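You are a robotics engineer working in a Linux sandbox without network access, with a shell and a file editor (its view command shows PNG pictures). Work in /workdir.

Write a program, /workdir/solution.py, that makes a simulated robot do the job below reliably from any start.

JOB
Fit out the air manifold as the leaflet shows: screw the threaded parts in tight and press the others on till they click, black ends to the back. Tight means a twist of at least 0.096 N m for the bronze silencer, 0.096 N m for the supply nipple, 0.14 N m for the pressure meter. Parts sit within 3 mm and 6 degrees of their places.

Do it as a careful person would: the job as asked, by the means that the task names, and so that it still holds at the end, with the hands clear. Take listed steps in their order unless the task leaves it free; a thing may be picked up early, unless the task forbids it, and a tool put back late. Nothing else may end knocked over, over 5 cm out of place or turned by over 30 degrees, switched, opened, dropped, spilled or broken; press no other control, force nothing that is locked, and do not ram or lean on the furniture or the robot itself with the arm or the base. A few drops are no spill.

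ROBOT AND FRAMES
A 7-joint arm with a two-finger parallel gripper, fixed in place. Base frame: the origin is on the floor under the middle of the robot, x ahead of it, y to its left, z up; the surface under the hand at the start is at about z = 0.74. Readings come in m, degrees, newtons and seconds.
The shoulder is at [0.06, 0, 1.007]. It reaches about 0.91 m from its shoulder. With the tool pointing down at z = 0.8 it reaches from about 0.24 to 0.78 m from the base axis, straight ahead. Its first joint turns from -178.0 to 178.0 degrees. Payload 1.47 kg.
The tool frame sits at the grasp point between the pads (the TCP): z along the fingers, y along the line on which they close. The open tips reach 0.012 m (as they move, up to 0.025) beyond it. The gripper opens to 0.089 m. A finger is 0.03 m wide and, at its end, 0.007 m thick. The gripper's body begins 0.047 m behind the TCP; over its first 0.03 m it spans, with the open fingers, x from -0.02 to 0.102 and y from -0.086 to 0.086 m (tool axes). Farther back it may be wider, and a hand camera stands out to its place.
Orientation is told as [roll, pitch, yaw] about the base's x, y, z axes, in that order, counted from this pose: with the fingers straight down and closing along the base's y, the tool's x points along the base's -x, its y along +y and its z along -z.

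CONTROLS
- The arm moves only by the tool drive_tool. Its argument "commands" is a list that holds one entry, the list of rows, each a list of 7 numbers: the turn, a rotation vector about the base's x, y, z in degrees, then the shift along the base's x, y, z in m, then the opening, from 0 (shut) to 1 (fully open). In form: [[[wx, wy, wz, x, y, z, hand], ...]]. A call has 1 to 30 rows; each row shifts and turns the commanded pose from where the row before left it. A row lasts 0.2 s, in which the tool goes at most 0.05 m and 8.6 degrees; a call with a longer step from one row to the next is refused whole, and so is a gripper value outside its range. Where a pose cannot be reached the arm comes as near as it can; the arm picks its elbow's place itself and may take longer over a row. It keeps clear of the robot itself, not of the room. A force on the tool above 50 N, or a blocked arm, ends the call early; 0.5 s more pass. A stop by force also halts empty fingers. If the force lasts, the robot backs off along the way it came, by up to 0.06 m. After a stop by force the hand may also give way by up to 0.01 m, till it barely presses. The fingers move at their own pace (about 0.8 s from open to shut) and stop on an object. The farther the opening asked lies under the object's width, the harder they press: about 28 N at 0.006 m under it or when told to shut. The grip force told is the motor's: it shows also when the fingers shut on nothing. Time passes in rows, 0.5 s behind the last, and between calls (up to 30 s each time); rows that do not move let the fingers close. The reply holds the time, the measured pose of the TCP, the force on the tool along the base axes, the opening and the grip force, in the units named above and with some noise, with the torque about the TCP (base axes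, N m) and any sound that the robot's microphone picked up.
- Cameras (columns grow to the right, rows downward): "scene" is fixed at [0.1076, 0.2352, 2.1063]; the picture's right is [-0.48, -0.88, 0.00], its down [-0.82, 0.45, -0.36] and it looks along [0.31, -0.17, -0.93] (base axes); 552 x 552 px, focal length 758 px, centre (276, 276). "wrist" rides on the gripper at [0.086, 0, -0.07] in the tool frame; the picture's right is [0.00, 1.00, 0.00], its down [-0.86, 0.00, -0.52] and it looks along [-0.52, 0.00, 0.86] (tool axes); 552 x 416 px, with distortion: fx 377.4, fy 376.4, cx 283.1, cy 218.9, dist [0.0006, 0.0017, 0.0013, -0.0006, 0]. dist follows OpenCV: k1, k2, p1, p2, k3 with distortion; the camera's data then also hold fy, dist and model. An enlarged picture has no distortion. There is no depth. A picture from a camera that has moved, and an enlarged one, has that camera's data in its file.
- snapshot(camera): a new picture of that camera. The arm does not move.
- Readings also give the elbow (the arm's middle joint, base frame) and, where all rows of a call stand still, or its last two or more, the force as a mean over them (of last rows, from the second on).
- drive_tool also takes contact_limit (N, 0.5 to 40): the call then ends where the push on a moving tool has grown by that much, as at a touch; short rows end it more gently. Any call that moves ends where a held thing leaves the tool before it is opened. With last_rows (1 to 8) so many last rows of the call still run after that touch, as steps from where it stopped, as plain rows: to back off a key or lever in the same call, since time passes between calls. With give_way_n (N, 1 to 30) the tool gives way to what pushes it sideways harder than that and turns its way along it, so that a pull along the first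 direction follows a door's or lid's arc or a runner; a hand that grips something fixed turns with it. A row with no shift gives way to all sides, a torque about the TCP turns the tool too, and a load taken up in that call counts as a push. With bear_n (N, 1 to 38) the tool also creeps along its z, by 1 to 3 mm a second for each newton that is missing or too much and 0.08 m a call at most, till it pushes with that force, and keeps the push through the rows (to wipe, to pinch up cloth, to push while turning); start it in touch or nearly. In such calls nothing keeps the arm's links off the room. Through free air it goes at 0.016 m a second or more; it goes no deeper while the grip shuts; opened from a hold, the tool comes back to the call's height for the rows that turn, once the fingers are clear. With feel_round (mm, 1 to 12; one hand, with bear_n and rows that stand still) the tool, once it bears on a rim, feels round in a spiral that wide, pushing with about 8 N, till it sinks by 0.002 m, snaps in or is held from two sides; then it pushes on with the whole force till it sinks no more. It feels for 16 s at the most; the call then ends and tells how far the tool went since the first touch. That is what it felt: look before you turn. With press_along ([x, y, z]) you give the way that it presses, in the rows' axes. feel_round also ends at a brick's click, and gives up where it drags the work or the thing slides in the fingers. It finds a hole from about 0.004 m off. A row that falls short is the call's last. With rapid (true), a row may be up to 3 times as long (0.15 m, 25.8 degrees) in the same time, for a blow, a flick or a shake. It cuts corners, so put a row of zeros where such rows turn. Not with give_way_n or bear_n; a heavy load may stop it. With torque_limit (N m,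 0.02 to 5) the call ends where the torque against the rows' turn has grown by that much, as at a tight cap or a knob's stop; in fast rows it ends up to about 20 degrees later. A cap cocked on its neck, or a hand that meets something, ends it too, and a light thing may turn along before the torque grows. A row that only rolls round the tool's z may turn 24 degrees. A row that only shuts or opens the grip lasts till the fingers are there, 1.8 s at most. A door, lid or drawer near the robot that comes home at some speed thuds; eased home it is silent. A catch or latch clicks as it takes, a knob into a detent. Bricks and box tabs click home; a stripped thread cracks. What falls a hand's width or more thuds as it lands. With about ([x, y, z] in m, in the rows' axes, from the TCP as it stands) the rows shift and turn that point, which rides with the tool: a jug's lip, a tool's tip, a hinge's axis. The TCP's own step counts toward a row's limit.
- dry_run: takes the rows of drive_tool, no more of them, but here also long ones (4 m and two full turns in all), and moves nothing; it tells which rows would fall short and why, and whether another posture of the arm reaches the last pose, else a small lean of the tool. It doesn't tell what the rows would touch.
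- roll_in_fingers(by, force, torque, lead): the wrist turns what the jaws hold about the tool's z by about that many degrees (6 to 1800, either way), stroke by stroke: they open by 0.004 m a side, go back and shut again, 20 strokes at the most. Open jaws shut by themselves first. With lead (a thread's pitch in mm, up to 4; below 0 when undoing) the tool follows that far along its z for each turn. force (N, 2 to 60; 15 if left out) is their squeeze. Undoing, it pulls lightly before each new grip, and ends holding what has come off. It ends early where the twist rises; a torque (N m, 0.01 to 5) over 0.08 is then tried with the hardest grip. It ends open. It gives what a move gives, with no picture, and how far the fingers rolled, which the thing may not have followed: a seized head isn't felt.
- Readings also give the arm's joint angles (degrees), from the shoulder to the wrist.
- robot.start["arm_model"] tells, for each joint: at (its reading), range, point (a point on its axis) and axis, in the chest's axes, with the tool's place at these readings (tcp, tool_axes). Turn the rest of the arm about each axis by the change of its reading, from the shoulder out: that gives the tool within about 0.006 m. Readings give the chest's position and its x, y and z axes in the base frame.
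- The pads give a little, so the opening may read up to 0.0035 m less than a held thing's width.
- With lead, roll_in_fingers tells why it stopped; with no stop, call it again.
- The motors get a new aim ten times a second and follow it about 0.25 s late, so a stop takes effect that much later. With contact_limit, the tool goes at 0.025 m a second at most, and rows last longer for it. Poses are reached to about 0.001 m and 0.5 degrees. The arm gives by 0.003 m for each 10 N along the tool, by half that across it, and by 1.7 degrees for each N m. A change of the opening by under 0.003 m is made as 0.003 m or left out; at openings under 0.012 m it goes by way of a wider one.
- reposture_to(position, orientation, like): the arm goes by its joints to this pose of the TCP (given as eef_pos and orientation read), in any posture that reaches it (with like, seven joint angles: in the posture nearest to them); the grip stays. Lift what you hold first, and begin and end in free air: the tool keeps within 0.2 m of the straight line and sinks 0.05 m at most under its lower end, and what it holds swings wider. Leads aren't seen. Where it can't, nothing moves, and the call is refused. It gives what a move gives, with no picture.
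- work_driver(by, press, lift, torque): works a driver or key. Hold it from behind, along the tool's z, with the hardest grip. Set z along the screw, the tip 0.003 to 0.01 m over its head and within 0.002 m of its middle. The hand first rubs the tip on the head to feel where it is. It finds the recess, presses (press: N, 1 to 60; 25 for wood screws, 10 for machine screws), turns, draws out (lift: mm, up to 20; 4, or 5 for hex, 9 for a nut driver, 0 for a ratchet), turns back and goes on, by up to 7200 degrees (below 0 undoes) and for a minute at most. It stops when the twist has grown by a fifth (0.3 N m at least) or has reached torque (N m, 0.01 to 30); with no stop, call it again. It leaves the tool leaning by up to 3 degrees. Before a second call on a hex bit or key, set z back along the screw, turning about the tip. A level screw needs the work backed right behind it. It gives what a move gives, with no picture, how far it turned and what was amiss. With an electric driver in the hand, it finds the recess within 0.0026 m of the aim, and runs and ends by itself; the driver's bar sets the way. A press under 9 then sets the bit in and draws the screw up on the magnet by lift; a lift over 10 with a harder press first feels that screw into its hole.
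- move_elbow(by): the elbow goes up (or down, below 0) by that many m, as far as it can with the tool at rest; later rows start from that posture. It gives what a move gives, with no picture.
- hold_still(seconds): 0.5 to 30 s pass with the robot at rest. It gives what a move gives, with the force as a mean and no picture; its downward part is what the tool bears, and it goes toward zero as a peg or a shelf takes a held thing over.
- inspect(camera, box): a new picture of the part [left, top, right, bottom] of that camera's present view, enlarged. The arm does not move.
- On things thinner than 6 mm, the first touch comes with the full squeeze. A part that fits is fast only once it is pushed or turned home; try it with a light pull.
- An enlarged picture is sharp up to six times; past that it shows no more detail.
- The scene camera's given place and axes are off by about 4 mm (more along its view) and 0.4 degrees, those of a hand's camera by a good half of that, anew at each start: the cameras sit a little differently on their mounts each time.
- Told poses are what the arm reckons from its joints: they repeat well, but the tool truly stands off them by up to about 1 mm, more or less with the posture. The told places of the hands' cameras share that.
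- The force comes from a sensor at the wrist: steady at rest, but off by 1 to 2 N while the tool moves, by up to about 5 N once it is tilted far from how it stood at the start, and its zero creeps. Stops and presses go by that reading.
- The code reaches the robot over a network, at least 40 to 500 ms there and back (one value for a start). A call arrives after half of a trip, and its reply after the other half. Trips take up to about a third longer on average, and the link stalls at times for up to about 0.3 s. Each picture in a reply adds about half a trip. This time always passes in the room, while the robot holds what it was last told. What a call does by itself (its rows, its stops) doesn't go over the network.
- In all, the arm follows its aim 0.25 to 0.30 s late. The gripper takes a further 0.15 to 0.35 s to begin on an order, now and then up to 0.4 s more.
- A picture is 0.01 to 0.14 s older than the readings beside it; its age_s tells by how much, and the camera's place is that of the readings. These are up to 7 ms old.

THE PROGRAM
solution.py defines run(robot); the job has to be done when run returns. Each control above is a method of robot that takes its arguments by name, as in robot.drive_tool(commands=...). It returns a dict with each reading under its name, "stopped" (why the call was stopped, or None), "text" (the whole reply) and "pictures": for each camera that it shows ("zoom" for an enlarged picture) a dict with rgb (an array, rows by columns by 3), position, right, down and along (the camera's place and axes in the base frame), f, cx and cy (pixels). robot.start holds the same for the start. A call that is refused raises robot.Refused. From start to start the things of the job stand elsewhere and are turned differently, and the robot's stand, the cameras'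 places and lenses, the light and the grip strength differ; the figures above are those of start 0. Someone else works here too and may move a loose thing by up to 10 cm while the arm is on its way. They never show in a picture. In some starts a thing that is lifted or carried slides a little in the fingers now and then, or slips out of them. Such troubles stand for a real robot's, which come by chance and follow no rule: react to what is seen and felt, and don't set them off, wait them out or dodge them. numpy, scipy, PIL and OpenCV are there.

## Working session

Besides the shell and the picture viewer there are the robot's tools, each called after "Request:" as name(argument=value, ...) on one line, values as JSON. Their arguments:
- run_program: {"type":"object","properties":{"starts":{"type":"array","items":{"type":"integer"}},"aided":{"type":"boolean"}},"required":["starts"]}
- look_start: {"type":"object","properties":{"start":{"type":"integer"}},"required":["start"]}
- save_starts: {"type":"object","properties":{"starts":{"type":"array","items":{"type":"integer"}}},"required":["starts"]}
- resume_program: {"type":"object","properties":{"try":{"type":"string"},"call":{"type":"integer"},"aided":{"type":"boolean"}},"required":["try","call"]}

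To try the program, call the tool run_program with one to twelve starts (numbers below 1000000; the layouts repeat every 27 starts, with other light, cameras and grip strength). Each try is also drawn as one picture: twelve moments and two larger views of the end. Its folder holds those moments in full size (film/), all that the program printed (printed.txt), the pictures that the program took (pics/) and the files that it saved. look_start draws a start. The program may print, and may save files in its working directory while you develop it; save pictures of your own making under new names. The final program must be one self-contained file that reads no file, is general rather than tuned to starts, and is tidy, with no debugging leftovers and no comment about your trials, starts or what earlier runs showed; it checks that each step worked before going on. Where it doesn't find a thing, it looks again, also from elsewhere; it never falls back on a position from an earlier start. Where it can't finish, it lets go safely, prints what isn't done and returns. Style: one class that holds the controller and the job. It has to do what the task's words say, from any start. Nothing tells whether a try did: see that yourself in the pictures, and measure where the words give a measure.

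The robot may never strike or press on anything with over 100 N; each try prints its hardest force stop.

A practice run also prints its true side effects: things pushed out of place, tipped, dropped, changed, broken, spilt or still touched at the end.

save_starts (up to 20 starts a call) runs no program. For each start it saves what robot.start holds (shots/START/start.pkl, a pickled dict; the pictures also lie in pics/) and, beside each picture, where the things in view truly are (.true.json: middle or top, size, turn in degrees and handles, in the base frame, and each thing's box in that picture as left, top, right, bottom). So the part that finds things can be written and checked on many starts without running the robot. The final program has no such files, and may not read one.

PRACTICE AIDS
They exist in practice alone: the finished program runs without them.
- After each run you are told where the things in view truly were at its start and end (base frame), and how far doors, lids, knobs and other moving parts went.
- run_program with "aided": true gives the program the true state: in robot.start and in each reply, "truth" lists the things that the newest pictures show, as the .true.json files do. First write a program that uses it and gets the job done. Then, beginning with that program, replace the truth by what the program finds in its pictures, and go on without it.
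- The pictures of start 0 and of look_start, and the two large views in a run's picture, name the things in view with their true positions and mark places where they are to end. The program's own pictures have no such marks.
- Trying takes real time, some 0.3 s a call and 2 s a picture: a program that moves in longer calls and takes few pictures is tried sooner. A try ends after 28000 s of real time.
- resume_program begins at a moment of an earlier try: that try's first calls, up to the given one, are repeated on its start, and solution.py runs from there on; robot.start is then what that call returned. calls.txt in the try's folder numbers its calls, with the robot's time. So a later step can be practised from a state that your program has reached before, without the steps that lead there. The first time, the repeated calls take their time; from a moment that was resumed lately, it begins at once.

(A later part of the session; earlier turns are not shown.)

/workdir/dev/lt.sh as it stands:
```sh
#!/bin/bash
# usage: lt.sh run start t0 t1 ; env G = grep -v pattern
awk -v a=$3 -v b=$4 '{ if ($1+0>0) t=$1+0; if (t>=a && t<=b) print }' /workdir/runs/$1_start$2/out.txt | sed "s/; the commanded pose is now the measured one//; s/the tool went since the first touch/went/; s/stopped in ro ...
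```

```bash
cd /workdir; cat dev/src/e_job.py | sed -n 1,400p
```

```text
from d_plan import *
import time, pickle  #D
#---


# ---------------------------------------------------------------- the job

SURVEY = [(0.45, -0.36), (0.7, -0.36), (0.68, 0), (0.45, 0), (0.45, 0.36), (0.7, 0.36)]
SEARCH = np.array([(x, y) for x in (0.34, 0.56, 0.78) for y in np.arange(-0.6, 0.61, 0.2)])
THREAD_PITCH, THREAD_TURNS = 1.5, 3
HARDEST_PUSH = 38
ARM_YIELD = 0.7 * MM
MOVES_PER_STEP = 16


class ManifoldJob:
    """Drives the robot through the leaflet's steps. A RuntimeError is a setback, after which the step is taken up anew."""

    def __init__(self, robot):
        self.robot, self.arm, self.lens = robot, arm_from(robot.start), robot.start['pictures']['wrist']
        self.setbacks, self.trouble, self.clicked = (RuntimeError, robot.Refused), None, False
        self.note(robot.start)
        self.aim, self.opening, self.held = self.tool, FULL_OPENING, None
        self.gains, self.mount, self.level = np.ones(3), np.eye(4), 0.74
        self.fixtures, self.loose, self.fitted, self.lost, self.failed = NOTHING, [], [], [], []
        self.manifold = self.holder = self.bench = None
        self.last_seen = self.tool[:3, 3]

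    def trace(self, *words):  #D
        print(f"{self.reply['t']:7.1f}", *[np.round(w, 2).tolist() if isinstance(w, (np.ndarray, float)) else w for w in words])  #D

    def keep(self, tag, view, *items):  #D
        pass  #D

    # ------------------------------------------------------------ moving

    def note(self, reply):
        axes = Rotation.from_euler('xyz', reply['orientation'], degrees=True).as_matrix() @ FINGERS_DOWN
        self.reply, self.tool = reply, pose(reply['eef_pos'], axes)
        self.posture, self.width = np.radians(reply['joint angles']), reply['grip_width']
        self.clicked |= any(line.startswith('heard') and 'snap' in line for line in reply['text'].splitlines())
        known = ('t:', 'eef_pos', 'orientation', 'contact_force', 'ft_torque', 'grip_width', 'gripper_force', 'joint angles', 'elbow', 'chest', 'joints allow', 'mean force', 'stops so far')  #D
        extra = [line for line in reply['text'].split('\n') if not line.startswith(known) and 'as much as was asked' not in line]  #D
        if extra and reply['t'] > 0: self.trace('   >>', extra, 'F', reply['contact_force'], 'w', reply['grip_width'], 'z', reply['eef_pos'][2])  #D

    def drive(self, *goals, stride=0.025, **options):
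        """Moves straight from goal to goal. Returns whether the move was stopped."""
        rows, start, hand = [], self.aim, self.opening / FULL_OPENING
        for goal in goals:
            shift, twist = goal[:3, 3] - start[:3, 3], turn_between(start, goal)
            count = int(max(np.linalg.norm(shift) / stride, np.linalg.norm(twist) / 6)) + 1
            rows += [[*twist / count, *shift / count, hand]] * count + [[0] * 6 + [hand]]
            start = goal
        for first in range(0, len(rows), 30):
            self.note(self.robot.drive_tool(commands=[np.array(rows[first:first + 30]).tolist()], **options))
            if self.reply['stopped']:
                way = unit(goal[:3, 3] - self.aim[:3, 3])
                on_line = pose(way * (way @ (self.tool[:3, 3] - goal[:3, 3]))) @ goal
                self.aim = on_line if 'contact_limit' in options else self.tool
                break
        else:
            self.aim = goal
        self.check_hold()
        return bool(self.reply['stopped'])

    def rise(self, height=HOVER):
        self.drive(raised(self.aim, height), stride=0.012)

    def lower(self, height, force=3):
        """Feels its way down till the TCP is at that height. Returns whether it touched."""
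        return self.drive(raised(self.aim, height - self.aim[2, 3]), stride=0.002, contact_limit=force)

    def bear_down(self, force):
        """Pushes down with that force, feeling round for the way in."""
        still = [[0] * 6 + [float(self.opening / FULL_OPENING)]] * 3
        self.note(self.robot.drive_tool(commands=[still], bear_n=force, feel_round=3, press_along=[0, 0, -1]))
        self.relax()

    def relax(self):
        """Makes the tool's present pose the commanded one, as a stop does by itself."""
        self.aim = self.tool
        if not self.reply['stopped']:
            self.reposture(self.posture, self.tool)

    def push(self, line):
        """Pushes along a line, harder by stages, till a click is heard. The arm yields askew, so each stage corrects its aim."""
        zero = np.array(self.reply['contact_force'])
        for _ in range(9):
            felt = zero - self.reply['contact_force']
            wanted = line * min(HARDEST_PUSH, felt @ line + 9)
            stopped = self.drive(pose((wanted - felt) * ARM_YIELD) @ self.aim, stride=0.002)
            self.trace('   push', self.tool[:3, 3] / MM, self.reply['contact_force'])  #D
            if stopped or self.clicked:
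                break

    def set_fingers(self, opening):
        self.opening = min(opening, FULL_OPENING)
        self.note(self.robot.drive_tool(commands=[[[0] * 6 + [float(self.opening / FULL_OPENING)]]]))

    def settle(self, goal):
        """Comes to rest at a pose. The joints stick a little, so it comes from one side each time and corrects its aim."""
        run_up, aim = pose(3 * MM * unit(np.cross(Z, goal[:3, 3])) + 5 * MM * Z), goal
        for _ in range(2):
            self.drive(run_up @ aim, aim)
            miss = ((goal - self.tool) @ [0, 0, 0.03, 1])[:3]
            if np.hypot(*miss[:2]) < 0.25 * MM:
                break
            aim = goal @ inverse(self.tool) @ aim
        if np.linalg.norm(miss) > MM: self.trace('   SETTLED', _ + 1, miss / MM, turn_between(self.tool, goal))  #D

    def obstacles(self, apart=None, margin=1.5 * MM):
        return joined([self.fixtures] + [solids_of(part) for part in self.fitted if part is not apart]
                      + [solids_of(part, margin) for part in self.loose if part is not apart])

    def room(self, postures):
        """How far the arm, the hand and its load stay from all that is known, and from whatever may lie on the bench."""
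        hand = [PALM, finger_solids(self.width)]
        if self.held:
            hand.append(placed(inverse(self.held.hand), self.held.kind.shape.solids))
        world = joined([self.obstacles(), box(250, 2000, -2000, 2000, 0, self.level / MM + 30)])
        return np.minimum(clearance(placed(forward(self.arm, postures)[0], joined(hand)), world, 0.03),
                          clearance(link_solids(self.arm, postures), world, 0.03))

    def route(self, posture):
        """Postures that lead to the given one with room to spare, over the lowest arch that does."""
        ends = np.array([self.posture, posture])
        tools, room = forward(self.arm, ends)[0], self.room(ends)
        arches = [(first, last) for first in (0, 0.04, 0.09, 0.16, 0.27) for last in (0, 0.04, 0.09, 0.16, 0.27)]
        for inward, widening in ((0.3, 0.3), (0.3, 0.04), (1.2, 0.04)):
            for lifts in np.array(sorted(arches, key=sum)):
                tops = raised(tools, lifts)
                tops[:, :2, 3] *= 1 - inward * lifts[:, None]
                corners = [ends[0], *follow(self.arm, tops, ends)[0][lifts > 0], ends[1]]
                path = np.concatenate([np.linspace(a, b, int(np.abs(a - b).max() / 0.06) + 6) for a, b in zip(corners, corners[1:])])
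                distances = np.linalg.norm(forward(self.arm, path)[0][:, None, :3, 3] - tools[:, :3, 3], axis=2)
                if np.all(self.room(path) > np.minimum(0.025, (room + widening * distances).min(axis=1)) - 2 * MM):
                    return corners
        raise RuntimeError('no free way for the arm')

    def reposture(self, posture, goal, splits=3):
        """One leg of a route, by the joints. A leg that is refused is taken in halves, and a short one with the tool."""
        orientation = Rotation.from_matrix(goal[:3, :3] @ FINGERS_DOWN).as_euler('xyz', degrees=True)
        try:
            self.note(self.robot.reposture_to(position=goal[:3, 3].tolist(), orientation=orientation.tolist(),
                                              like=np.degrees(posture).tolist()))
            self.aim = self.tool if self.reply['stopped'] else goal
        except self.robot.Refused:
            if splits and np.abs(posture - self.posture).max() > 0.1:
                halfway = (self.posture + posture) / 2
                self.reposture(halfway, forward(self.arm, halfway[None])[0][0], splits - 1)
                self.reposture(posture, goal, splits - 1)
            else:
                self.trace('   REFUSED', np.degrees(self.posture), np.degrees(posture), goal[:3, 3], orientation, bool(self.held))  #D
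                self.drive(goal)
        if np.abs(self.posture - posture).max() > 0.35: self.trace('   POSTURE OFF', np.degrees(posture), np.degrees(self.posture - posture))  #D
        self.check_hold()
        if self.reply['stopped'] or np.linalg.norm((self.tool - goal)[:3, 3]) > 0.02:
            raise RuntimeError('the arm was stopped on its way')

    def travel(self, posture, goal):
        """Goes to a pose, in that posture."""
        corners = self.route(posture)
        stops = np.concatenate([np.linspace(a, b, int(np.abs(a - b)[:6].max() / 1.2) + 2)[1:] for a, b in zip(corners, corners[1:])])
        for stop, tool in zip(stops, [*forward(self.arm, stops)[0][:-1], goal]):
            self.reposture(stop, tool)
        self.note(self.robot.hold_still(seconds=0.5))
        self.check_hold()

    def check_hold(self):
        """Notices a slip. A part that the fingers have caught again is gripped anew; else they make sure to be empty."""
        if self.held and (self.width < max(self.opening + 3 * MM, 5 * MM) or 'left the tool' in str(self.reply['stopped'])):
            held, self.last_seen = self.held, self.tool[:3, 3]
            self.set_fingers(self.opening)
            if self.width > max(self.opening + 1.5 * MM, 5 * MM):
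                self.set_fingers(max(self.width - 12 * MM, 0))
            if self.width < max(self.opening + 3 * MM, 5 * MM):
                self.held = None
                self.set_fingers(held.width + 8 * MM)
            held.width = self.width
            raise RuntimeError(f'the {held.kind.name} slipped {"in" if self.held else "out of"} the fingers')

    # ------------------------------------------------------------ looking

    def face(self, target, distance, tilts=(15, 30), away=None, above=0):
        """Points the wrist camera at a target, if possible from another side than `away`.

        The target shows `above` degrees over the picture's middle, where the fingers don't hide it."""
        tilt, side, roll = np.array(np.meshgrid(tilts, np.arange(0, 360, 45), np.arange(0, 360, 45))).reshape(3, -1)
        aspects = pose(target) @ turn(Z, side) @ turn(Y, tilt) @ turn(Z, roll)
        for stretch in (1, 1.4):
            sights = aspects @ pose(stretch * distance * Z, FINGERS_DOWN)
            goals = sights @ turn(X, -above) @ inverse(pose(CAMERA_PLACE, CAMERA_AXES))
            postures, costs = reach(self.arm, goals, self.posture, 2)
            costs += 0.2 * np.abs(postures - self.posture).sum(axis=1) + 0.01 * tilt
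            if away is not None:
                costs += 0.1 * (40 - angle(sights[:, :3, 2], away)).clip(0)
            costs += 5 * (first_hits(sights[:, :3, 3], np.tile(target + 0.012 * Z, (len(sights), 1)), self.fixtures).max(axis=1) > 0)
            costs[self.room(postures) < 0.02] = np.inf
            best = costs.argmin()
            if np.isfinite(costs[best]):
                self.travel(postures[best], goals[best])
                return sights[best, :3, 2]
        raise RuntimeError('no place to look from')

    def fingers(self):
        return placed(self.tool, finger_solids(self.width + 5 * MM * bool(self.held)), 2.5 * MM)

    def snapshot(self):
        return self.robot.snapshot(camera='wrist')['pictures']['wrist'], self.fingers()

    def views(self, shots):
        return [view_of(picture, self.gains, self.mount, hand) for picture, hand in shots]

    def close_up(self, point, radius):
        """An enlarged view of the room round a point."""
        local = carry(inverse(self.tool @ pose(CAMERA_PLACE, CAMERA_AXES) @ self.mount), point)
        centre = self.lens['f'] * local[:2] / local[2] + [self.lens['cx'], self.lens['cy']]
        half, size = self.lens['f'] * radius / local[2], np.array(self.lens['rgb'].shape[1::-1])
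        corners = np.append((centre - half).clip(0, size - 70), (centre + half).clip(70, size))
        picture = self.robot.inspect(camera='wrist', box=corners.astype(int).tolist())['pictures']['zoom']
        return view_of(picture, self.gains, self.mount, self.fingers())

    def shots_of(self, places, distance):
        shots = []
        for x, y in places:
            try:
                self.face(np.array([x, y, self.level]), distance, (0, 15, 30), above=6)
                shots.append(self.snapshot())
            except RuntimeError:
                continue
        return shots

    def survey(self):
        """Finds the leaflet, the manifold and the holder, corrects the camera's told place, and lists the parts."""
        scene = self.robot.start['pictures']['scene']
        scene = view_of(scene, mat_gains([scene]))
        leaflet = find_fixture(LEAFLET, [scene], raised(LEAFLET_LEAN, self.level), 'white', 0.09, LEAFLET.middle, 0.12)
        self.fixtures = joined([placed(leaflet.frame @ inverse(LEAFLET_LEAN), LEAFLET_SOLIDS, 0.03),
                                box(250, 2000, -2000, 2000, 0, self.level / MM + 60)])
        shots = []
        for places in (SURVEY, SEARCH):
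            shots += self.shots_of(places, 0.42)
            self.gains = mat_gains([picture for picture, _ in shots])
            views = self.views(shots)
            manifold = find_fixture(MANIFOLD, views, pose((self.level + 0.036) * Z), 'green', 4 * MM, np.array([-19, 21, 0]) * MM, 0.01)
            holder = find_fixture(HOLDER, views, pose((self.level + 0.018) * Z), 'white', 35 * MM, np.zeros(3), 0.06)
            self.trace('first', manifold and manifold.share, holder and holder.share)  #D
            if manifold and holder and min(manifold.share, holder.share) > 0.55:
                break
        else:
            raise RuntimeError('the manifold and the holder were not both found')
        close = []
        for fixture in (manifold, holder):
            sight = None
            for _ in range(2):
                sight = self.face(fixture.frame[:3, 3], 0.27, away=sight)
                close.append(self.snapshot())
        manifold = fit(MANIFOLD, manifold.frame, self.views(shots + close), (3, 3, 3, 0.2, 0.2, 1), (3, 2, 1.2, 0.8, 0.8), calibrate=True)
        self.mount, self.manifold, self.level = manifold.mount, manifold.frame, manifold.frame[2, 3] - 0.036
        views = self.views(shots + close)
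        holder = fit(HOLDER, holder.frame, views, (5, 5, 9, 0.2, 0.2, 1), (6, 3, 2, 1.2, 0.8))
        leaflet = fit(LEAFLET, leaflet.frame, views + [scene], (9, 9, 3, 0.3, 0.3, 3), (15, 9, 6, 4))
        self.holder, self.bench = holder.frame, bench_outline(views + [scene], self.level)
        self.fixtures = joined([placed(self.manifold, MANIFOLD_SOLIDS), placed(self.holder, HOLDER_SOLIDS),
                                placed(leaflet.frame @ inverse(LEAFLET_LEAN), LEAFLET_SOLIDS, 6 * MM)])
        self.trace('fixtures', manifold.share, holder.share, leaflet.share, self.manifold[:3, 3] / MM, self.holder[:3, 3] / MM, 'mount', self.mount[:3, 3] / MM)  #D
        found = find_parts(KINDS.values(), views[:len(shots)], self.level, self.bench, self.fixtures)
        self.loose = [Record(kind=match.kind, frame=match.frame, floor=match.floor, known=False)
                      for match in distinct(found, self.missing())]
        self.last_seen = self.holder[:3, 3]
        self.trace('missing', self.missing())  #D

    def missing(self):
        """The names of the parts that are still to be looked for."""
        names = [name for name, _, _ in STEPS]
        for name in [part.kind.name for part in self.fitted + self.loose + [self.held] * bool(self.held)] + self.lost:
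            names.remove(name)
        return names

    def scan(self, place, nooks=()):
        """Looks round a place: strikes off the parts that are gone, and lists the missing ones that bear a closer look."""
        for view in self.views(self.shots_of([place[:2]], 0.3)):
            for part in self.loose:
                match = fit(part.kind.shape, part.frame, [view], (1, 1, 1, 1, 1, 3), (2, 1.5), others=self.obstacles(part, 0))
                if match.share < 0.65 * part.kind.least_share and match.gain < -0.1 * part.kind.shape.size:
                    self.trace('   gone', part.kind.name, match.share, match.gain / MM)  #D
                    self.forget(part)
            self.keep('scan', view, *[(part.kind.shape, part.frame) for part in self.loose])  #D
            for find, *where in ((find_parts, [view], self.level, self.bench), (find_on_top, view, self.holder, HOLDER_TOP),
                                 *[(find_on_top, view, self.manifold, face) for face in (MANIFOLD_TOP, *nooks)]):
                kinds = [kind for kind in KINDS.values() if kind.name in self.missing()]
                found = [match for match in find(kinds, *where, self.obstacles()) if self.has_room(match)]
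                for match in distinct(found, 2 * self.missing()):
                    if match.kind.name in self.missing():
                        self.trace('   new', match.kind.name, match.frame[:3, 3] / MM, match.gain / match.kind.shape.size)  #D
                        self.loose.insert(0, Record(kind=match.kind, frame=match.frame, floor=match.floor, known=False))
                        self.study(self.loose[0])
        self.trace('missing', self.missing())  #D

    def search(self):
        """Looks for missing parts where one was last seen, then all over the bench, then once more and also in the nooks."""
        places = np.concatenate([SEARCH, [self.last_seen[:2], self.holder[:2, 3]], carry(self.manifold, [0.09 * Y, -0.09 * Y])[:, :2]])
        places = places[np.argsort(np.linalg.norm(places - self.last_seen[:2], axis=1))]
        for shift, nooks in (((0, 0), ()), ((0.05, -0.1), MANIFOLD_NOOKS)):
            for place in places + shift:
                if self.missing():
                    self.scan(place, nooks)
        self.lost += self.missing()

    def has_room(self, part):
        """Whether a part can be where it seems to be; only an upright one may reach into a fixture."""
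        others = [solids_of(other) for other in self.fitted + self.loose if other is not part]
        return clearance(solids_of(part), joined(others + [NOTHING if part.frame[2, 2] > 0.97 else self.fixtures]))[0] > -5.5 * MM

    def forget(self, part):
        self.loose, self.last_seen = [other for other in self.loose if other is not part], part.frame[:3, 3]

    def study(self, part):
        """Finds a part's pose anew in close views from two sides. A part that isn't there is struck off the list."""
        kind, shape, others = part.kind, part.kind.shape, self.obstacles(part, 0)
        middle, sight, views, frames = carry(part.frame, shape.middle), None, [], [part.frame]
        for _ in range(2):
            sight = self.face(middle, 0.21, (15, 30, 45), sight, above=9)
            views.append(self.close_up(middle, 0.6 * shape.size + 0.02))
            pixel = project(views[-1], carry(part.frame, kind.anchor))
            frames += [match.frame for match in match_part(kind, views[-1], pixel, part.floor, others)]
        resting = [fit(shape, frame, views, (3, 3, 0.7, 1, 1, 5), others=others) for frame in frames]
        resting += [fit(shape, frame, views, (3, 3, 0.7, 1, 1, 5), others=others)
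                    for frame in reversals(shape, max(resting, key=lambda match: match.gain).frame)]
        leaning = [fit(shape, match.frame, views, (5, 5, 5, 15, 15, 10), (4, 3, 2, 1.2, 0.8), others=others) for match in resting]
        resting, leaning = (max(matches, key=lambda match: match.gain) for matches in (resting, leaning))
        best = leaning if leaning.share > resting.share + 0.08 else resting
        self.trace('study', kind.name, 'shares', resting.share, leaning.share, 'tilt', angle(best.frame[:3, 2], Z), 'at', carry(best.frame, shape.middle) / MM, 'low', (carry(best.frame, shape.corners)[:, 2].min() - part.floor) / MM)  #D
        for view in views: self.keep('study', view, (shape, best.frame))  #D
        part.frame = best.frame
        least = kind.least_share if part.floor < self.level + MM else max(kind.least_share, LEAST_SHARE)
        part.known = best.share > least and best.length > 1.5 * shape.size and self.has_room(part)
        if not part.known: self.trace('   REJECT', best.length / shape.size, self.has_room(part))  #D
        if not part.known:
            self.forget(part)
        return part.known

    def locate(self, kind):
        """A loose part of that kind whose pose is known."""
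        for _ in range(4):
            self.search()
            part = next((part for part in self.loose if part.kind is kind), None)
            if not part:
                raise LookupError(f'no {kind.name} was found')
            if part.known or self.study(part):
                return part
        raise RuntimeError(f'the {kind.name} is not seen clearly')

    # ------------------------------------------------------------ planning

    def sites(self, kind, purpose, obstacles, near):
        """Where a part can be stood up or laid down; places at which that has just failed are left out."""
        if purpose == 'stand' and kind.stem:
            sites = np.array([site_on(self.holder, x, y) for x, y in (WIDE_HOLES if kind.torque else NARROW_HOLES)])
        else:
            sites = free_spots(self.level, self.bench, obstacles, near)
        fresh = [all(np.linalg.norm((site - move.placing.site)[:3, 3]) > 0.02 for move in self.failed if move.carried) for site in sites]
        return sites[fresh] if any(fresh) else sites

    def best_placing(self, kind, purpose, hand, width, near, sites, obstacles):
        """Where to put down a part that is held so, with an eye on the grasp that has to follow."""
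        options = placings(self.arm, near, kind, purpose, hand, width, sites, self.level, obstacles)[:10]
        for option in options if purpose != 'fit' else []:
            onward = grasps(self.arm, option.posture, KINDS[kind.name], option.frame, 'stand' if purpose == 'lay' else 'fit',
                            option.site[2, 3], self.level, obstacles)
            option.cost += onward[0].cost if onward else 20
            if onward and purpose == 'stand':
                return option
        return min(options, key=lambda option: option.cost, default=None)

    def next_move(self, kind, seat, lays):
        """The next move of a step: with its own part, unless another one has to be got out of the way first."""
        first = not self.failed and self.hemmed_in() or self.locate(kind)
        gaps = [clearance(solids_of(first), solids_of(part), 0.05)[0] for part in self.loose]
        for part in [self.loose[k] for k in np.argsort(gaps) if gaps[k] < 0.05]:
            move = (part.known or self.study(part)) and self.plan(part, seat if part.kind is kind else None, lays)
            if move: self.trace('plan', part.kind.name, move.purpose, 'ROUGH' * (move.kind is not part.kind), 'w', move.grasp.width / MM, 'theta', angle(move.grasp.hand[:3, 2], -Z), 'lean', angle(move.grasp.tool[:3, 2], -Z), 'costs', move.grasp.cost, move.placing.cost, 'early', move.placing.early / MM)  #D
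            if move:
                return move
        self.forget(first)
        self.loose.append(Record(**{**vars(first), 'known': False}))
        raise RuntimeError(f'no way to take the {first.kind.name}')

    def plan(self, part, seat, lays):
        """The next move for a part: fitting it if it stands, else standing it up, else laying it where that can be done."""
        obstacles = self.obstacles(part)
        charges = dict(stand=4, lay=6 + 4 * lays) if seat is None else dict(fit=0, stand=4, lay=6 + 4 * lays)
        rough = roughly(part.kind, part.frame)
        return (self.best_move(part, part.kind, charges, seat, obstacles)
                or self.best_move(part, rough, dict(lay=0), seat, obstacles)
                or self.best_move(part, rough, dict(lay=0), seat, placed(np.eye(4), obstacles, -3 * MM)))

    def best_move(self, part, kind, charges, seat, obstacles):
        """The best grasp and placing for any of the purposes, each of which has its charge."""
        best = None
```

```bash
cd /workdir; cat dev/src/e_job.py | sed -n 400,760p
```

```text
        best = None
        for purpose, charge in charges.items():
            options = grasps(self.arm, self.posture, kind, part.frame, purpose, part.floor, self.level, obstacles)
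            if not options:
                continue
            for grasp in options:
                grasp.cost += 3 * sum(np.abs(grasp.tool - move.grasp.tool).max() < 0.25 for move in self.failed)
            sites = seat[None] if purpose == 'fit' else self.sites(kind, purpose, obstacles, part.frame[:3, 3])
            tried = 0
            for grasp in sorted(options, key=lambda grasp: grasp.cost)[:25]:
                if tried == (3 if purpose == 'fit' else 1) or best and charge + grasp.cost > best.cost:
                    break
                placing = self.best_placing(kind, purpose, grasp.hand, grasp.width, grasp.posture, sites, obstacles)
                if placing:
                    tried, cost = tried + 1, charge + grasp.cost + placing.cost
                    if not best or cost < best.cost:
                        best = Record(part=part, purpose=purpose, grasp=grasp, placing=placing, cost=cost, carried=False)
                        best.kind = kind  #D
        return best

    def hemmed_in(self):
        """A part that can be taken now, but no longer once the manifold is fitted out."""
        finished = joined(placed(site_on(self.manifold, x, y), KINDS[name].shape.solids) for name, x, y in STEPS)
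        for part in self.loose:
            now, later = self.obstacles(part), joined([self.fixtures, finished])
            if clearance(solids_of(part), finished, 0.15)[0] < 0.15 and (
                    not self.can_take(part, placed(np.eye(4), later, MM)) and self.can_take(part, now)):
                self.trace('HEMMED', part.kind.name)  #D
                if part.known or self.study(part):
                    return part
        return None

    def can_take(self, part, obstacles):
        return any(grasps(self.arm, self.posture, part.kind, part.frame, purpose, part.floor, self.level, obstacles)
                   for purpose in ('stand', 'lay'))

    # ------------------------------------------------------------ taking up and putting down

    def pick(self, move):
        """Takes a part, after a last look from just above, and lifts it. Returns whether it came free."""
        part, grasp = move.part, move.grasp
        kind, shape, others = part.kind, part.kind.shape, self.obstacles(part, 0)
        part.known = False
        self.set_fingers(grasp.opening)
        self.travel(grasp.posture, raised(grasp.tool, HOVER))
        view = self.close_up(carry(part.frame, shape.middle), 0.6 * shape.size + 0.015)
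        match = max((fit(shape, pose(shift) @ part.frame, [view], (2, 2, 0.4, 0.5, 0.5, 4), others=others)
                     for shift in 4 * MM * np.array([0 * X, X, -X, Y, -Y])), key=lambda match: match.gain)
        self.trace('   hover share', match.share, 'shift', (match.frame - part.frame)[:3, 3] / MM, turn_between(part.frame, match.frame))  #D
        self.keep('hover', view, (shape, match.frame))  #D
        if match.share < kind.least_share - 0.03:
            raise RuntimeError(f'the {kind.name} is not where it was')
        goal = match.frame @ grasp.hand
        if kind.round and abs(part.frame[2, 2]) > 0.97:
            goal[:3, :3] = grasp.tool[:3, :3]
        part.frame = match.frame
        self.drive(raised(goal, 0.032))
        if self.drive(goal, stride=0.005, contact_limit=6) and self.tool[2, 3] > goal[2, 3] + 2.5 * MM:
            raise RuntimeError('the hand met something on its way down')
        self.trace('   down', (self.tool - goal)[:3, 3] / MM, bool(self.reply['stopped']), self.reply['contact_force'])  #D
        self.set_fingers(grasp.least - 7 * MM)
        self.trace('   grip', self.width / MM, self.reply['contact_force'])  #D
        if not grasp.least < self.width < grasp.width + 3 * MM:
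            self.set_fingers(grasp.opening)
            raise RuntimeError(f'the fingers missed the {kind.name}')
        self.forget(part)
        self.held = Record(kind=kind, hand=inverse(part.frame) @ self.tool, width=self.width)
        move.carried = True
        return not self.drive(raised(self.aim, HOVER), stride=0.004, contact_limit=9)

    def let_go(self):
        """Opens the fingers. Returns the part as it was left."""
        held, self.held = self.held, None
        part = Record(kind=held.kind, frame=self.tool @ inverse(held.hand), floor=self.level, known=False)
        self.set_fingers(self.width + 8 * MM)
        return part

    def put_down(self, purpose, placing):
        """Leaves the held part in a hole of the holder, or on the bench."""
        in_hole = purpose == 'stand' and self.held.kind.stem and placing.site[2, 3] > self.level + 0.015
        if in_hole:
            frame = self.enter(purpose, placing, (HOLDER, self.holder))
        else:
            frame, goal = placing.frame, placing.frame @ self.held.hand
            self.travel(placing.posture, raised(goal, 0.025))
            self.lower(goal[2, 3] - 4 * MM)
            self.trace('   bench', bool(self.reply['stopped']), (self.tool - goal)[:3, 3] / MM, self.reply['contact_force'])  #D
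            if self.tool[2, 3] > goal[2, 3] + 0.013:
                raise RuntimeError('something lies in the way')
        part = self.let_go()
        part.frame, part.floor, part.known = frame, placing.site[2, 3], in_hole
        self.loose.insert(0, part)
        self.rise()

    def put_aside(self):
        """Leaves the held part wherever that can be done safely."""
        held, obstacles, near = self.held, self.obstacles(), self.tool[:3, 3]
        bench = self.sites(held.kind, 'lay', obstacles, near)
        for purpose, sites in (('stand', self.sites(held.kind, 'stand', obstacles, near)), ('lay', bench),
                               ('stand', raised(bench, held.kind.stem))):
            placing = (top_in_hand(held.kind, purpose, held.hand[None, :3, :3])[1][0]
                       and self.best_placing(held.kind, purpose, held.hand, held.width, self.posture, sites, obstacles))
            if placing:
                self.trace('aside', purpose, placing.site[:3, 3])  #D
                try:
                    return self.put_down(purpose, placing)
                except RuntimeError:
                    self.back_off()
                    if not self.held:
                        raise
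        self.drive(pose(bench[0, :3, 3] + 0.12 * Z, self.aim[:3, :3]), contact_limit=8)
        self.lower(self.level)
        self.loose.insert(0, self.let_go())
        self.rise()

    def back_off(self):
        """Lifts the hand clear of the work."""
        self.rise(np.clip(self.level + 0.12 - self.tool[2, 3], 0, 0.05))

    # ------------------------------------------------------------ finding a hole

    def see_held(self, view, tool):
        """Finds how the part sits in the fingers. One view tells that only across the line of sight."""
        held, shape = self.held, self.held.kind.shape
        frame = tool @ inverse(held.hand)
        axes = axes_along(carry(frame, shape.middle) - view.frame[:3, 3], tool[:3, 1])
        match = fit(shape, frame, [view], (1.5, 1.5, 0.3, 1.5, 3, 1.5), axes=axes)
        shares = [match.share]  #D
        for way, slides, margin in ((axes[:, 0], (0, -5, 5, -10, 10), 0.08), (-Z, (10, 15, 20, 25), 0.2)):
            slid = max((fit(shape, pose(slide * MM * way) @ frame, [view], (3, 1.5, 0.7, 2, 12, 2), (4, 3, 2, 1.2, 0.8), axes=axes)
                        for slide in slides), key=lambda match: match.gain)
            shares.append(slid.share)  #D
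            if slid.share > match.share + margin:
                match = slid
        change = inverse(tool) @ match.frame, inverse(held.hand)  #D
        self.trace('   held shares', np.array(shares), 'shift', (change[0] - change[1])[:3, 3] / MM, 'turn', turn_between(*change[::-1]))  #D
        held.hand = inverse(match.frame) @ tool
        return match.frame

    def see_site(self, view, site, fixture, part):
        """Corrects a place on a fixture by what a close view shows round the part."""
        others = joined([solids_of(other, MM) for other in self.fitted + self.loose + [part]])
        local = fit(*fixture, [view], (1.5, 1.5, 0.7, 0.1, 0.1, 0.3), (2, 1.2, 0.8), others=others)
        self.trace('   site share', local.share, (local.frame @ inverse(fixture[1]) @ site - site)[:3, 3] / MM)  #D
        self.keep('site', view, (part.kind.shape, part.frame), (fixture[0], local.frame))  #D
        return local.frame @ inverse(fixture[1]) @ site

    def aligned(self, site):
        """The tool's pose that seats the held part at a site; a round part keeps the way it is turned."""
        if self.held.kind.round:
            site = pose(site[:3, 3], axes_along(site[:3, 2], (self.tool @ inverse(self.held.hand))[:3, 1]))
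        return site @ self.held.hand

    def touch_beside(self, goal, view, tool):
        """Sets the part down beside its hole, which tells how far from the camera it sits in the fingers."""
        held, kind = self.held, self.held.kind
        shifts = 0.01 * turn(Z, np.arange(0, 360, 45))[:, :3, :3] @ unit(goal[:3, 1] * [1, 1, 0])
        spots = pose(shifts + kind.lead * Z) @ goal
        solids = joined([PALM, finger_solids(self.width), placed(inverse(held.hand), kind.shape.solids, -2 * MM)])
        others = joined([solids_of(part) for part in self.fitted + self.loose] + [NOTHING])
        spot = spots[np.argmax(clearance(placed(spots, solids), others, 5 * MM) + 0.2 * np.abs(shifts @ goal[:3, 1]))]
        self.drive(raised(spot, max(self.aim[2, 3] - spot[2, 3], 0.01)))
        touched = self.lower(spot[2, 3] - 7 * MM)
        error = (self.tool @ inverse(held.hand))[2, 3] - (spot @ inverse(held.hand))[2, 3]
        self.trace('   beside', touched, error / MM)  #D
        self.rise(6 * MM)
        if not touched or error > 8 * MM:
            raise RuntimeError(f'the {kind.name} does not touch down where it should')
        frame = tool @ inverse(held.hand)
        sight = unit(carry(frame, kind.shape.middle) - view.frame[:3, 3])
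        frame = pose(-error * np.append(sight[:2] * sight[2] / (sight[2] ** 2 + 0.08), 1)) @ frame
        if abs(error) > MM:
            frame = fit(kind.shape, frame, [view], (1.5, 1.5, 0.1, 2, 2, 2), (2, 1.2, 0.8)).frame
            self.trace('   refit', (inverse(tool) @ frame - inverse(held.hand))[:3, 3] / MM, turn_between(tool @ inverse(held.hand), frame))  #D
        held.hand = inverse(frame) @ tool

    def enter(self, purpose, placing, fixture):
        """Brings the held part into the hole at a site. Returns the pose that the part has once it is seated.

        After a setback, a part for the holder need only go in as far as the fingertips allow; it sinks the rest when let go."""
        held, kind, obstacles = self.held, self.held.kind, self.obstacles()
        least = -MM if purpose == 'stand' and self.failed else 1.8 * MM
        for attempt in range(4):
            if attempt:
                placing = self.best_placing(kind, purpose, held.hand, held.width, self.posture, placing.site[None], obstacles)
                if not placing:
                    break
            self.travel(placing.posture, raised(placing.frame @ held.hand, kind.lead + 0.02))
            tool, frame = self.tool, self.tool @ inverse(held.hand)
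            view = self.close_up((carry(frame, kind.shape.middle) + placing.site[:3, 3]) / 2, 0.035 + 0.4 * kind.shape.size)
            site = self.see_site(view, placing.site, fixture, Record(kind=kind, frame=self.see_held(view, tool)))
            self.touch_beside(self.aligned(site), view, tool)
            goal = self.aligned(site)
            early = tips_below(goal, self.width, site[2, 3])
            room = hand_room(raised(goal, early + 4 * MM), self.width + 4 * MM, None, self.level, obstacles)[0]
            if room > 0 and early < kind.lead + (-2 * MM if purpose == 'fit' else 1.5 * MM):
                self.settle(raised(goal, kind.lead + 4 * MM))
                entered = goal[2, 3] + kind.lead - np.clip(kind.lead - early, least, 2.6 * MM)
                self.lower(goal[2, 3] + max(early - 4 * MM, -0.5 * MM), 4)
                self.trace('   entry', bool(self.reply['stopped']), (self.tool - goal)[:3, 3] / MM, 'early', early / MM, self.reply['contact_force'])  #D
                if self.tool[2, 3] > entered:
                    self.bear_down(7 if purpose == 'fit' else 3)
                    self.trace('   felt', (self.tool - goal)[:3, 3] / MM, self.reply['contact_force'])  #D
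                if self.tool[2, 3] < entered:
                    return goal @ inverse(held.hand)
            self.trace('   AGAIN', room / MM, early / MM)  #D
            self.rise(0.02)
        raise RuntimeError(f'the {kind.name} does not find its hole')

    # ------------------------------------------------------------ fitting

    def proud(self, part):
        """How far a part stands above its seat, as seen from where the hand is; None if it is not there."""
        kind, shape = part.kind, part.kind.shape
        view = self.close_up(carry(part.frame, shape.middle), 0.03 + 0.4 * shape.size)
        starts = [raised(part.frame @ turn(Z, yaw), height * MM) for height in (0, 4, 8) for yaw in ((0, 20, 40) if kind.torque else (0,))]
        match = max((fit(shape, frame, [view], (0.3, 0.3, 4, 0.5, 0.5, 15 if kind.round else 0.5), others=self.obstacles(part, 0))
                     for frame in starts), key=lambda match: match.gain)
        self.trace('   proud', match.share, (match.frame - part.frame)[:3, 3] / MM)  #D
        self.keep('proud', view, (shape, match.frame))  #D
        return (match.frame - part.frame)[2, 3] if match.share > 0.35 else None

    def screw_home(self, part, hand):
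        """Turns a part, with the hand upright on its axis, till it takes twice the twist asked for.

        A twist that comes before the thread's end is only believed if it comes again after the hand is set anew."""
        rolled = 0
        for _ in range(5):
            upright = pose(carry(part.frame, hand[2, 3] * Z), axes_along(-part.frame[:3, 2], self.tool[:3, 1]))
            lowest = THREAD_TURNS * THREAD_PITCH * MM + tips_below(upright, self.width, part.frame[2, 3])
            upright = raised(upright, max(self.tool[2, 3] - upright[2, 3], lowest))
            self.trace('   upright', (upright - self.tool)[:3, 3] / MM, turn_between(self.tool, upright))  #D
            self.drive(upright)
            self.note(self.robot.roll_in_fingers(by=1500, lead=THREAD_PITCH, torque=2 * part.kind.torque))
            tight, further = 'twist' in str(self.reply['stopped']), abs(self.reply['fingers rolled'])
            rolled += further
            self.trace('   rolled', rolled, (self.tool - upright)[:3, 3] / MM)  #D
            self.relax()
            if tight and (rolled > 360 * THREAD_TURNS - 60 or further < 20):
                break
        self.rise()
        height = self.proud(part)
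        return tight and (rolled > 700 if height is None else height < 2.5 * MM)

    def press_home(self, part):
        """Presses a part home with the shut fingertips, unless it has clicked already."""
        kind = part.kind
        self.rise()
        height = self.proud(part)
        hands = pose(kind.crown + tip_reach(0) * Z) @ turn(Z, [90, -90]) @ pose(axes=FINGERS_DOWN)
        for _ in range(2):
            if self.clicked or height is None:
                break
            options = [(placing, hand) for hand in hands for placing in placings(
                self.arm, self.posture, kind, 'fit', hand, 0, part.frame[None], self.level, self.obstacles(part))[:1]]
            if not options:
                break
            placing, hand = min(options, key=lambda option: option[0].cost)
            goal = placing.frame @ hand
            self.travel(placing.posture, raised(goal, HOVER))
            self.set_fingers(0)
            self.settle(raised(goal, kind.lead + 4 * MM))
            if self.lower(goal[2, 3] - 3 * MM, 4):
                self.trace('   crown', (self.tool - goal)[:3, 3] / MM, self.reply['contact_force'])  #D
                self.push(-unit(part.frame[:3, :3] @ (kind.crown * [1.6, 1.6, 1])))
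            self.drive(raised(goal, HOVER), stride=0.012)
            height = self.proud(part)
        return self.clicked and (height is None or height < 3 * MM)

    def make_fast(self, frame):
        """Lets go of the part in its seat, and screws or presses it home."""
        hand, part = self.held.hand, self.let_go()
        part.frame, part.floor = frame, frame[2, 3]
        self.loose.insert(0, part)
        if not (self.screw_home(part, hand) if part.kind.torque else self.press_home(part)):
            raise RuntimeError(f'the {part.kind.name} did not go home')
        self.forget(part)
        self.fitted.append(part)

    def leave_stuck(self, seat):
        """Lets go of a part that withstands a pull. If it is in that seat, it has taken hold there after all."""
        self.trace('FAST')  #D
        if np.linalg.norm((self.tool @ inverse(self.held.hand) - seat)[:3, 3]) > 8 * MM:
            raise RuntimeError(f'the {self.let_go().kind.name} does not come free')
        self.clicked = True
        self.make_fast(self.aligned(seat) @ inverse(self.held.hand))

    def install(self, placing):
        """Puts the held part into its place on the manifold and makes it fast."""
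        self.clicked = False
        frame = self.enter('fit', placing, (MANIFOLD, self.manifold))
        if not self.held.kind.torque and not self.clicked:
            if getattr(self, 'soft', False): return self.make_fast(frame)  #D
            self.bear_down(32)
        self.make_fast(frame)

    # ------------------------------------------------------------ the steps

    def do_step(self, name, x, y):
        """Brings a part of that kind to its seat, in as many moves as it takes. Returns whether that was done."""
        kind, seat, lays, self.failed = KINDS[name], site_on(self.manifold, x, y), 0, []
        self.trace('=====', name, x, y, 'cpu', time.process_time())  #D
        for _ in range(MOVES_PER_STEP):
            move = None
            try:
                if self.trouble is not None:
                    self.empty_hand()
                    self.scan(self.trouble)
                    self.trouble = None
                self.search()
                move = self.next_move(kind, seat, lays)
                if not self.pick(move):
                    self.leave_stuck(seat)
                    return True
                if move.purpose == 'fit':
                    self.install(move.placing)
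                    return True
                lays += move.purpose == 'lay'
                self.put_down(move.purpose, move.placing)
            except self.setbacks as setback:
                print(f'{name}: {setback}; trying again')
                self.trouble = self.tool[:3, 3]
                self.failed += [move] * bool(move)
            except LookupError as loss:
                print(loss)
                break
        return False

    def empty_hand(self):
        self.back_off()
        if self.held:
            self.put_aside()

    def withdraw(self):
        """Ends with the hand empty, open and well above the work."""
        for _ in range(3):
            try:
                self.empty_hand()
                self.face(self.manifold[:3, 3], 0.36, above=10)
                self.set_fingers(FULL_OPENING)
                return
            except self.setbacks as setback:
                print(f'withdrawing: {setback}')

    def run(self):
        undone = STEPS
        undone = getattr(self, 'steps', undone)  #D
        try:
            self.survey()
        except self.setbacks as setback:
            print(f'giving up: {setback}')
        else:
            undone = [step for step in undone if not self.do_step(*step)]
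            self.withdraw()
        print('not fitted: ' + ', '.join(name for name, _, _ in undone) if undone else 'all parts are fitted')


def run(robot):
    ManifoldJob(robot).run()
```

```bash
cd /workdir; grep -n "=====" runs/029_start47/out.txt; grep -n "=====" runs/029_start67/out.txt
```

```text
4:   50.6 ===== meter -30 122 cpu 10.95
32:  248.5 ===== silencer 37 -110 cpu 21.37
63:  476.4 ===== silencer -37 -110 cpu 28.58
88:  672.3 ===== nipple 0 -141 cpu 33.51
193: 1274.3 ===== cap 34 120 cpu 59.07
211: 1374.0 ===== red 20 63 cpu 63.31
230: 1480.7 ===== green 20 21 cpu 68.83
254: 1623.8 ===== blue 20 -21 cpu 77.67
273: 1732.5 ===== blank 20 -63 cpu 84.8
285: 1793.1 ===== fitting -38 63 cpu 87.53
297: 1842.5 ===== fitting -38 21 cpu 89.13
319: 1954.3 ===== fitting -38 -21 cpu 92.7
339: 2056.2 ===== stopper -38 -63 cpu 96.03
4:   37.7 ===== meter -30 122 cpu 9.0
40:  262.6 ===== silencer 37 -110 cpu 16.4
65:  429.9 ===== silencer -37 -110 cpu 21.65
87:  580.4 ===== nipple 0 -141 cpu 27.0
184: 1042.3 ===== cap 34 120 cpu 55.58
198: 1092.1 ===== red 20 63 cpu 57.73
224: 1218.8 ===== green 20 21 cpu 64.05
245: 1309.6 ===== blue 20 -21 cpu 68.89
263: 1394.5 ===== blank 20 -63 cpu 74.06
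275: 1449.3 ===== fitting -38 63 cpu 77.08
295: 1538.5 ===== fitting -38 21 cpu 80.28
325: 1666.8 ===== fitting -38 -21 cpu 84.25
345: 1752.9 ===== stopper -38 -63 cpu 86.63
```

```bash
cd /workdir; dev/lt.sh 029 47 672 1275
```

```text
 672.3 proud 1.0 [-0.03,0.13,0.05]
 672.3 ===== nipple 0 -141 cpu 33.51
 682.4 study nipple shares 0.68 0.67 tilt 90.52 at [570.14,-362.45,751.14] low 0.1
 682.4 plan nipple lay w 22.0 theta 90.52 lean 0.0 costs 0.24 5.86 early 0.0
 690.3 hover share 0.61 shift [-0.11,0.28,0.04] [0.04,-0.0,0.47]
 694.9 down [0.03,0.03,-0.51] False [0.1,0.4,0.2]
 696.4 grip 22.1 [0.3,0.3,0.4]
 709.9 bench True [-0.19,-0.18,0.21] [0.5,-0.3,0.3]
 721.9 study nipple shares 0.57 0.58 tilt 90.75 at [478.66,-401.87,750.05] low -0.99
 721.9 plan nipple lay w 22.0 theta 90.75 lean 0.0 costs 0.24 5.71 early 0.0
 729.8 hover share 0.49 shift [-1.02,0.06,-0.06] [-0.02,0.18,-0.09]
 734.3 down [-0.25,-0.1,-0.26] False [0.4,0.2,-0.3]
 736.0 grip 22.1 [0.1,0.5,0.0]
 746.0 bench True [0.65,-0.31,-1.04] [-0.1,0.4,0.5]
 757.3 study nipple shares 0.59 0.59 tilt 90.76 at [481.67,-402.23,750.19] low -0.88
 757.3 plan nipple lay w 22.0 theta 90.76 lean 0.0 costs 0.24 5.69 early 0.0
 765.1 hover share 0.5 shift [-1.17,0.2,-0.05] [-0.01,0.15,-0.19]
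 769.6 down [0.3,0.12,-0.41] False [0.1,0.5,-0.2]
 771.4 grip 22.1 [0.3,0.4,0.0]
 781.3 bench True [0.31,-0.24,-0.79] [0.2,0.0,0.5]
 792.5 study nipple shares 0.59 0.57 tilt 90.9 at [481.61,-401.63,750.49] low -0.56
 792.5 plan nipple lay w 22.0 theta 90.9 lean 0.0 costs 0.23 5.69 early 0.0
 800.3 hover share 0.51 shift [-0.41,0.35,0.05] [-0.01,0.11,0.08]
 804.8 down [0.32,-0.07,-0.13] False [0.4,0.0,-0.4]
 806.5 grip 22.1 [0.5,0.0,-0.4]
 816.5 bench True [0.14,-0.38,-0.17] [0.7,0.0,-0.1]
 827.7 study nipple shares 0.58 0.58 tilt 91.05 at [480.5,-402.07,750.32] low -0.72
 827.7 plan nipple lay w 22.0 theta 91.05 lean 0.0 costs 0.24 5.71 early 0.0
 835.6 hover share 0.5 shift [-0.77,-0.01,-0.06] [-0.02,0.12,0.15]
 840.1 down [0.09,0.56,-0.36] False [0.5,0.3,-0.4]
 841.6 grip 22.1 [0.2,0.6,-0.3]
 851.5 bench True [0.59,-0.34,-0.54] [0.9,-0.1,0.1]
 862.8 study nipple shares 0.6 0.61 tilt 90.52 at [481.26,-401.58,750.61] low -0.43
 862.8 plan nipple lay w 22.0 theta 78.52 lean 12.0 costs 0.23 5.69 early 0.0
 870.4 hover share 0.39 shift [-0.32,0.11,0.04] [-0.02,0.04,0.05]
 874.9 down [0.56,-0.09,-0.5] False [0.5,0.5,0.2]
 876.5 grip 22.1 [0.4,0.1,0.3]
 886.4 bench True [0.26,-0.33,-0.16] [0.7,0.2,0.4]
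 897.4 study nipple shares 0.59 0.59 tilt 90.72 at [480.43,-401.9,750.15] low -0.9
 897.4 plan nipple lay w 22.0 theta 90.72 lean 0.0 costs 0.25 5.7 early 0.0
 905.4 hover share 0.5 shift [-1.28,-0.02,-0.05] [-0.02,0.14,-0.17]
 909.9 down [0.25,0.06,-0.27] False [0.6,0.0,0.5]
 911.7 grip 22.1 [0.7,-0.3,0.6]
 921.6 bench True [0.65,-0.15,-0.53] [0.9,0.1,0.4]
 932.9 study nipple shares 0.56 0.56 tilt 90.98 at [481.57,-401.71,750.54] low -0.51
 932.9 plan nipple lay w 22.0 theta 78.98 lean 12.0 costs 0.23 5.69 early 0.0
 940.5 hover share 0.41 shift [-0.41,0.14,0.04] [-0.02,0.01,0.16]
 945.0 down [-0.05,0.05,-0.49] False [0.8,0.4,0.1]
 946.7 grip 22.1 [0.9,0.2,0.2]
 956.9 bench True [0.5,-0.4,-0.11] [0.3,0.1,0.6]
 968.1 study nipple shares 0.59 0.58 tilt 90.66 at [480.49,-402.16,750.48] low -0.61
 968.1 plan nipple lay w 22.0 theta 78.66 lean 12.0 costs 0.23 5.69 early 0.0
 975.9 hover share 0.45 shift [-0.18,0.03,0.03] [0.01,0.02,-0.06]
 980.4 down [-0.0,0.09,-0.27] False [0.5,0.4,0.3]
 981.9 grip 22.1 [0.5,0.6,0.3]
 991.8 bench True [0.38,-0.11,-0.5] [0.8,-0.1,0.3]
 1003.0 study nipple shares 0.59 0.58 tilt 90.47 at [480.41,-401.51,750.64] low -0.4
 1003.0 plan nipple stand w 22.0 theta 26.47 lean 64.0 costs 5.07 2.53 early 4.5
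 1011.5 hover share 0.52 shift [-0.36,-0.09,-0.02] [-0.02,0.01,-0.39]
 1016.0 down [0.25,0.15,-0.03] False [1.4,0.3,0.1]
 1017.8 grip 22.1 [1.6,0.0,0.9]
 1030.4 held shares [0.74,0.74,0.38] shift [-0.52,-0.95,-0.37] turn [1.26,-0.42,-0.74]
 1030.4 site share 1.0 [0.1,0.4,0.35]
 1035.9 beside True 0.99
 1043.2 entry False [-0.09,0.54,1.98] early 4.74 [0.7,0.6,1.7]
 1047.0 plan nipple fit w 22.0 theta 0.0 lean 0.11 costs 1.81 0.27 early 0.0
 1055.1 hover share 0.55 shift [-0.25,-0.64,-0.0] [0.01,0.04,1.36]
 1060.4 down [0.23,0.18,0.35] False [1.2,0.0,0.1]
 1061.9 grip 21.1 [1.1,-0.1,0.1]
 1069.5 >> ['stopped: the held thing left the tool'] F [1.0,0.1,0.0] w 0.01 z 0.83
nipple: the nipple slipped out of the fingers
 1077.7 new nipple [666.44,-130.86,787.28] 2.6
 1087.7 study nipple shares 0.73 0.74 tilt 90.85 at [668.21,-118.43,786.86] low -0.19
 1087.7 missing []
 1087.7 plan nipple lay w 22.0 theta 90.85 lean 0.0 costs 0.86 6.06 early 0.0
 1097.7 hover share 0.79 shift [-0.1,0.24,-0.08] [0.14,0.01,-0.74]
 1102.3 down [-0.12,-0.35,-0.35] False [0.8,0.2,0.5]
 1103.8 grip 22.1 [0.8,0.2,0.5]
 1117.4 bench True [-0.02,-0.23,-0.13] [1.0,-0.3,0.4]
 1128.1 study nipple shares 0.62 0.61 tilt 91.05 at [478.19,-321.79,750.72] low -0.3
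 1128.1 plan nipple lay w 22.0 theta 91.05 lean 0.0 costs 0.2 5.71 early 0.0
 1134.6 hover share 0.48 shift [-0.38,-0.01,0.03] [-0.02,0.11,-0.24]
 1139.1 down [0.11,-0.09,-0.56] False [1.1,-0.1,0.4]
 1140.9 grip 22.1 [1.2,-0.2,0.6]
 1150.8 bench True [-0.29,-0.16,0.16] [0.3,0.1,0.6]
 1161.5 study nipple shares 0.65 0.65 tilt 91.12 at [479.92,-321.73,750.47] low -0.56
 1161.5 plan nipple lay w 22.0 theta 91.12 lean 0.0 costs 0.21 5.75 early 0.0
 1168.0 hover share 0.45 shift [-0.4,0.1,0.04] [-0.03,0.03,-0.3]
 1172.6 down [-0.08,0.25,-0.41] False [0.9,0.1,-0.2]
 1174.1 grip 22.1 [0.9,0.2,0.3]
 1185.5 bench True [-0.23,0.13,-0.2] [0.7,0.3,0.3]
 1196.2 study nipple shares 0.58 0.59 tilt 90.49 at [480.11,-401.21,750.51] low -0.53
 1196.2 plan nipple lay w 22.0 theta 78.49 lean 12.0 costs 0.24 5.69 early 0.0
 1204.0 hover share 0.48 shift [-0.18,0.05,0.01] [-0.02,0.08,-0.39]
 1208.5 down [-0.14,0.12,-0.28] False [0.9,0.0,0.1]
 1210.3 grip 22.1 [0.9,0.6,-0.1]
 1220.1 bench True [-0.23,-0.23,-0.38] [1.5,0.3,0.4]
 1230.8 study nipple shares 0.59 0.6 tilt 90.59 at [479.88,-401.86,750.72] low -0.32
 1230.8 plan nipple stand w 22.0 theta 26.59 lean 64.0 costs 5.06 2.53 early 4.54
 1239.1 hover share 0.52 shift [-0.42,0.29,-0.04] [-0.0,0.03,0.12]
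 1243.6 down [-0.07,-0.15,-0.02] False [1.5,0.5,-0.2]
 1245.4 grip 22.1 [1.5,0.6,0.1]
 1257.8 held shares [0.82,0.81,0.41] shift [-0.72,-1.4,-0.35] turn [0.36,-1.07,-0.26]
 1257.8 site share 1.0 [-0.07,0.33,0.22]
 1263.4 beside True 0.86
 1270.8 entry True [-0.24,-0.04,1.52] early 3.93 [0.8,0.7,0.4]
 1274.3 ===== cap 34 120 cpu 59.07
```

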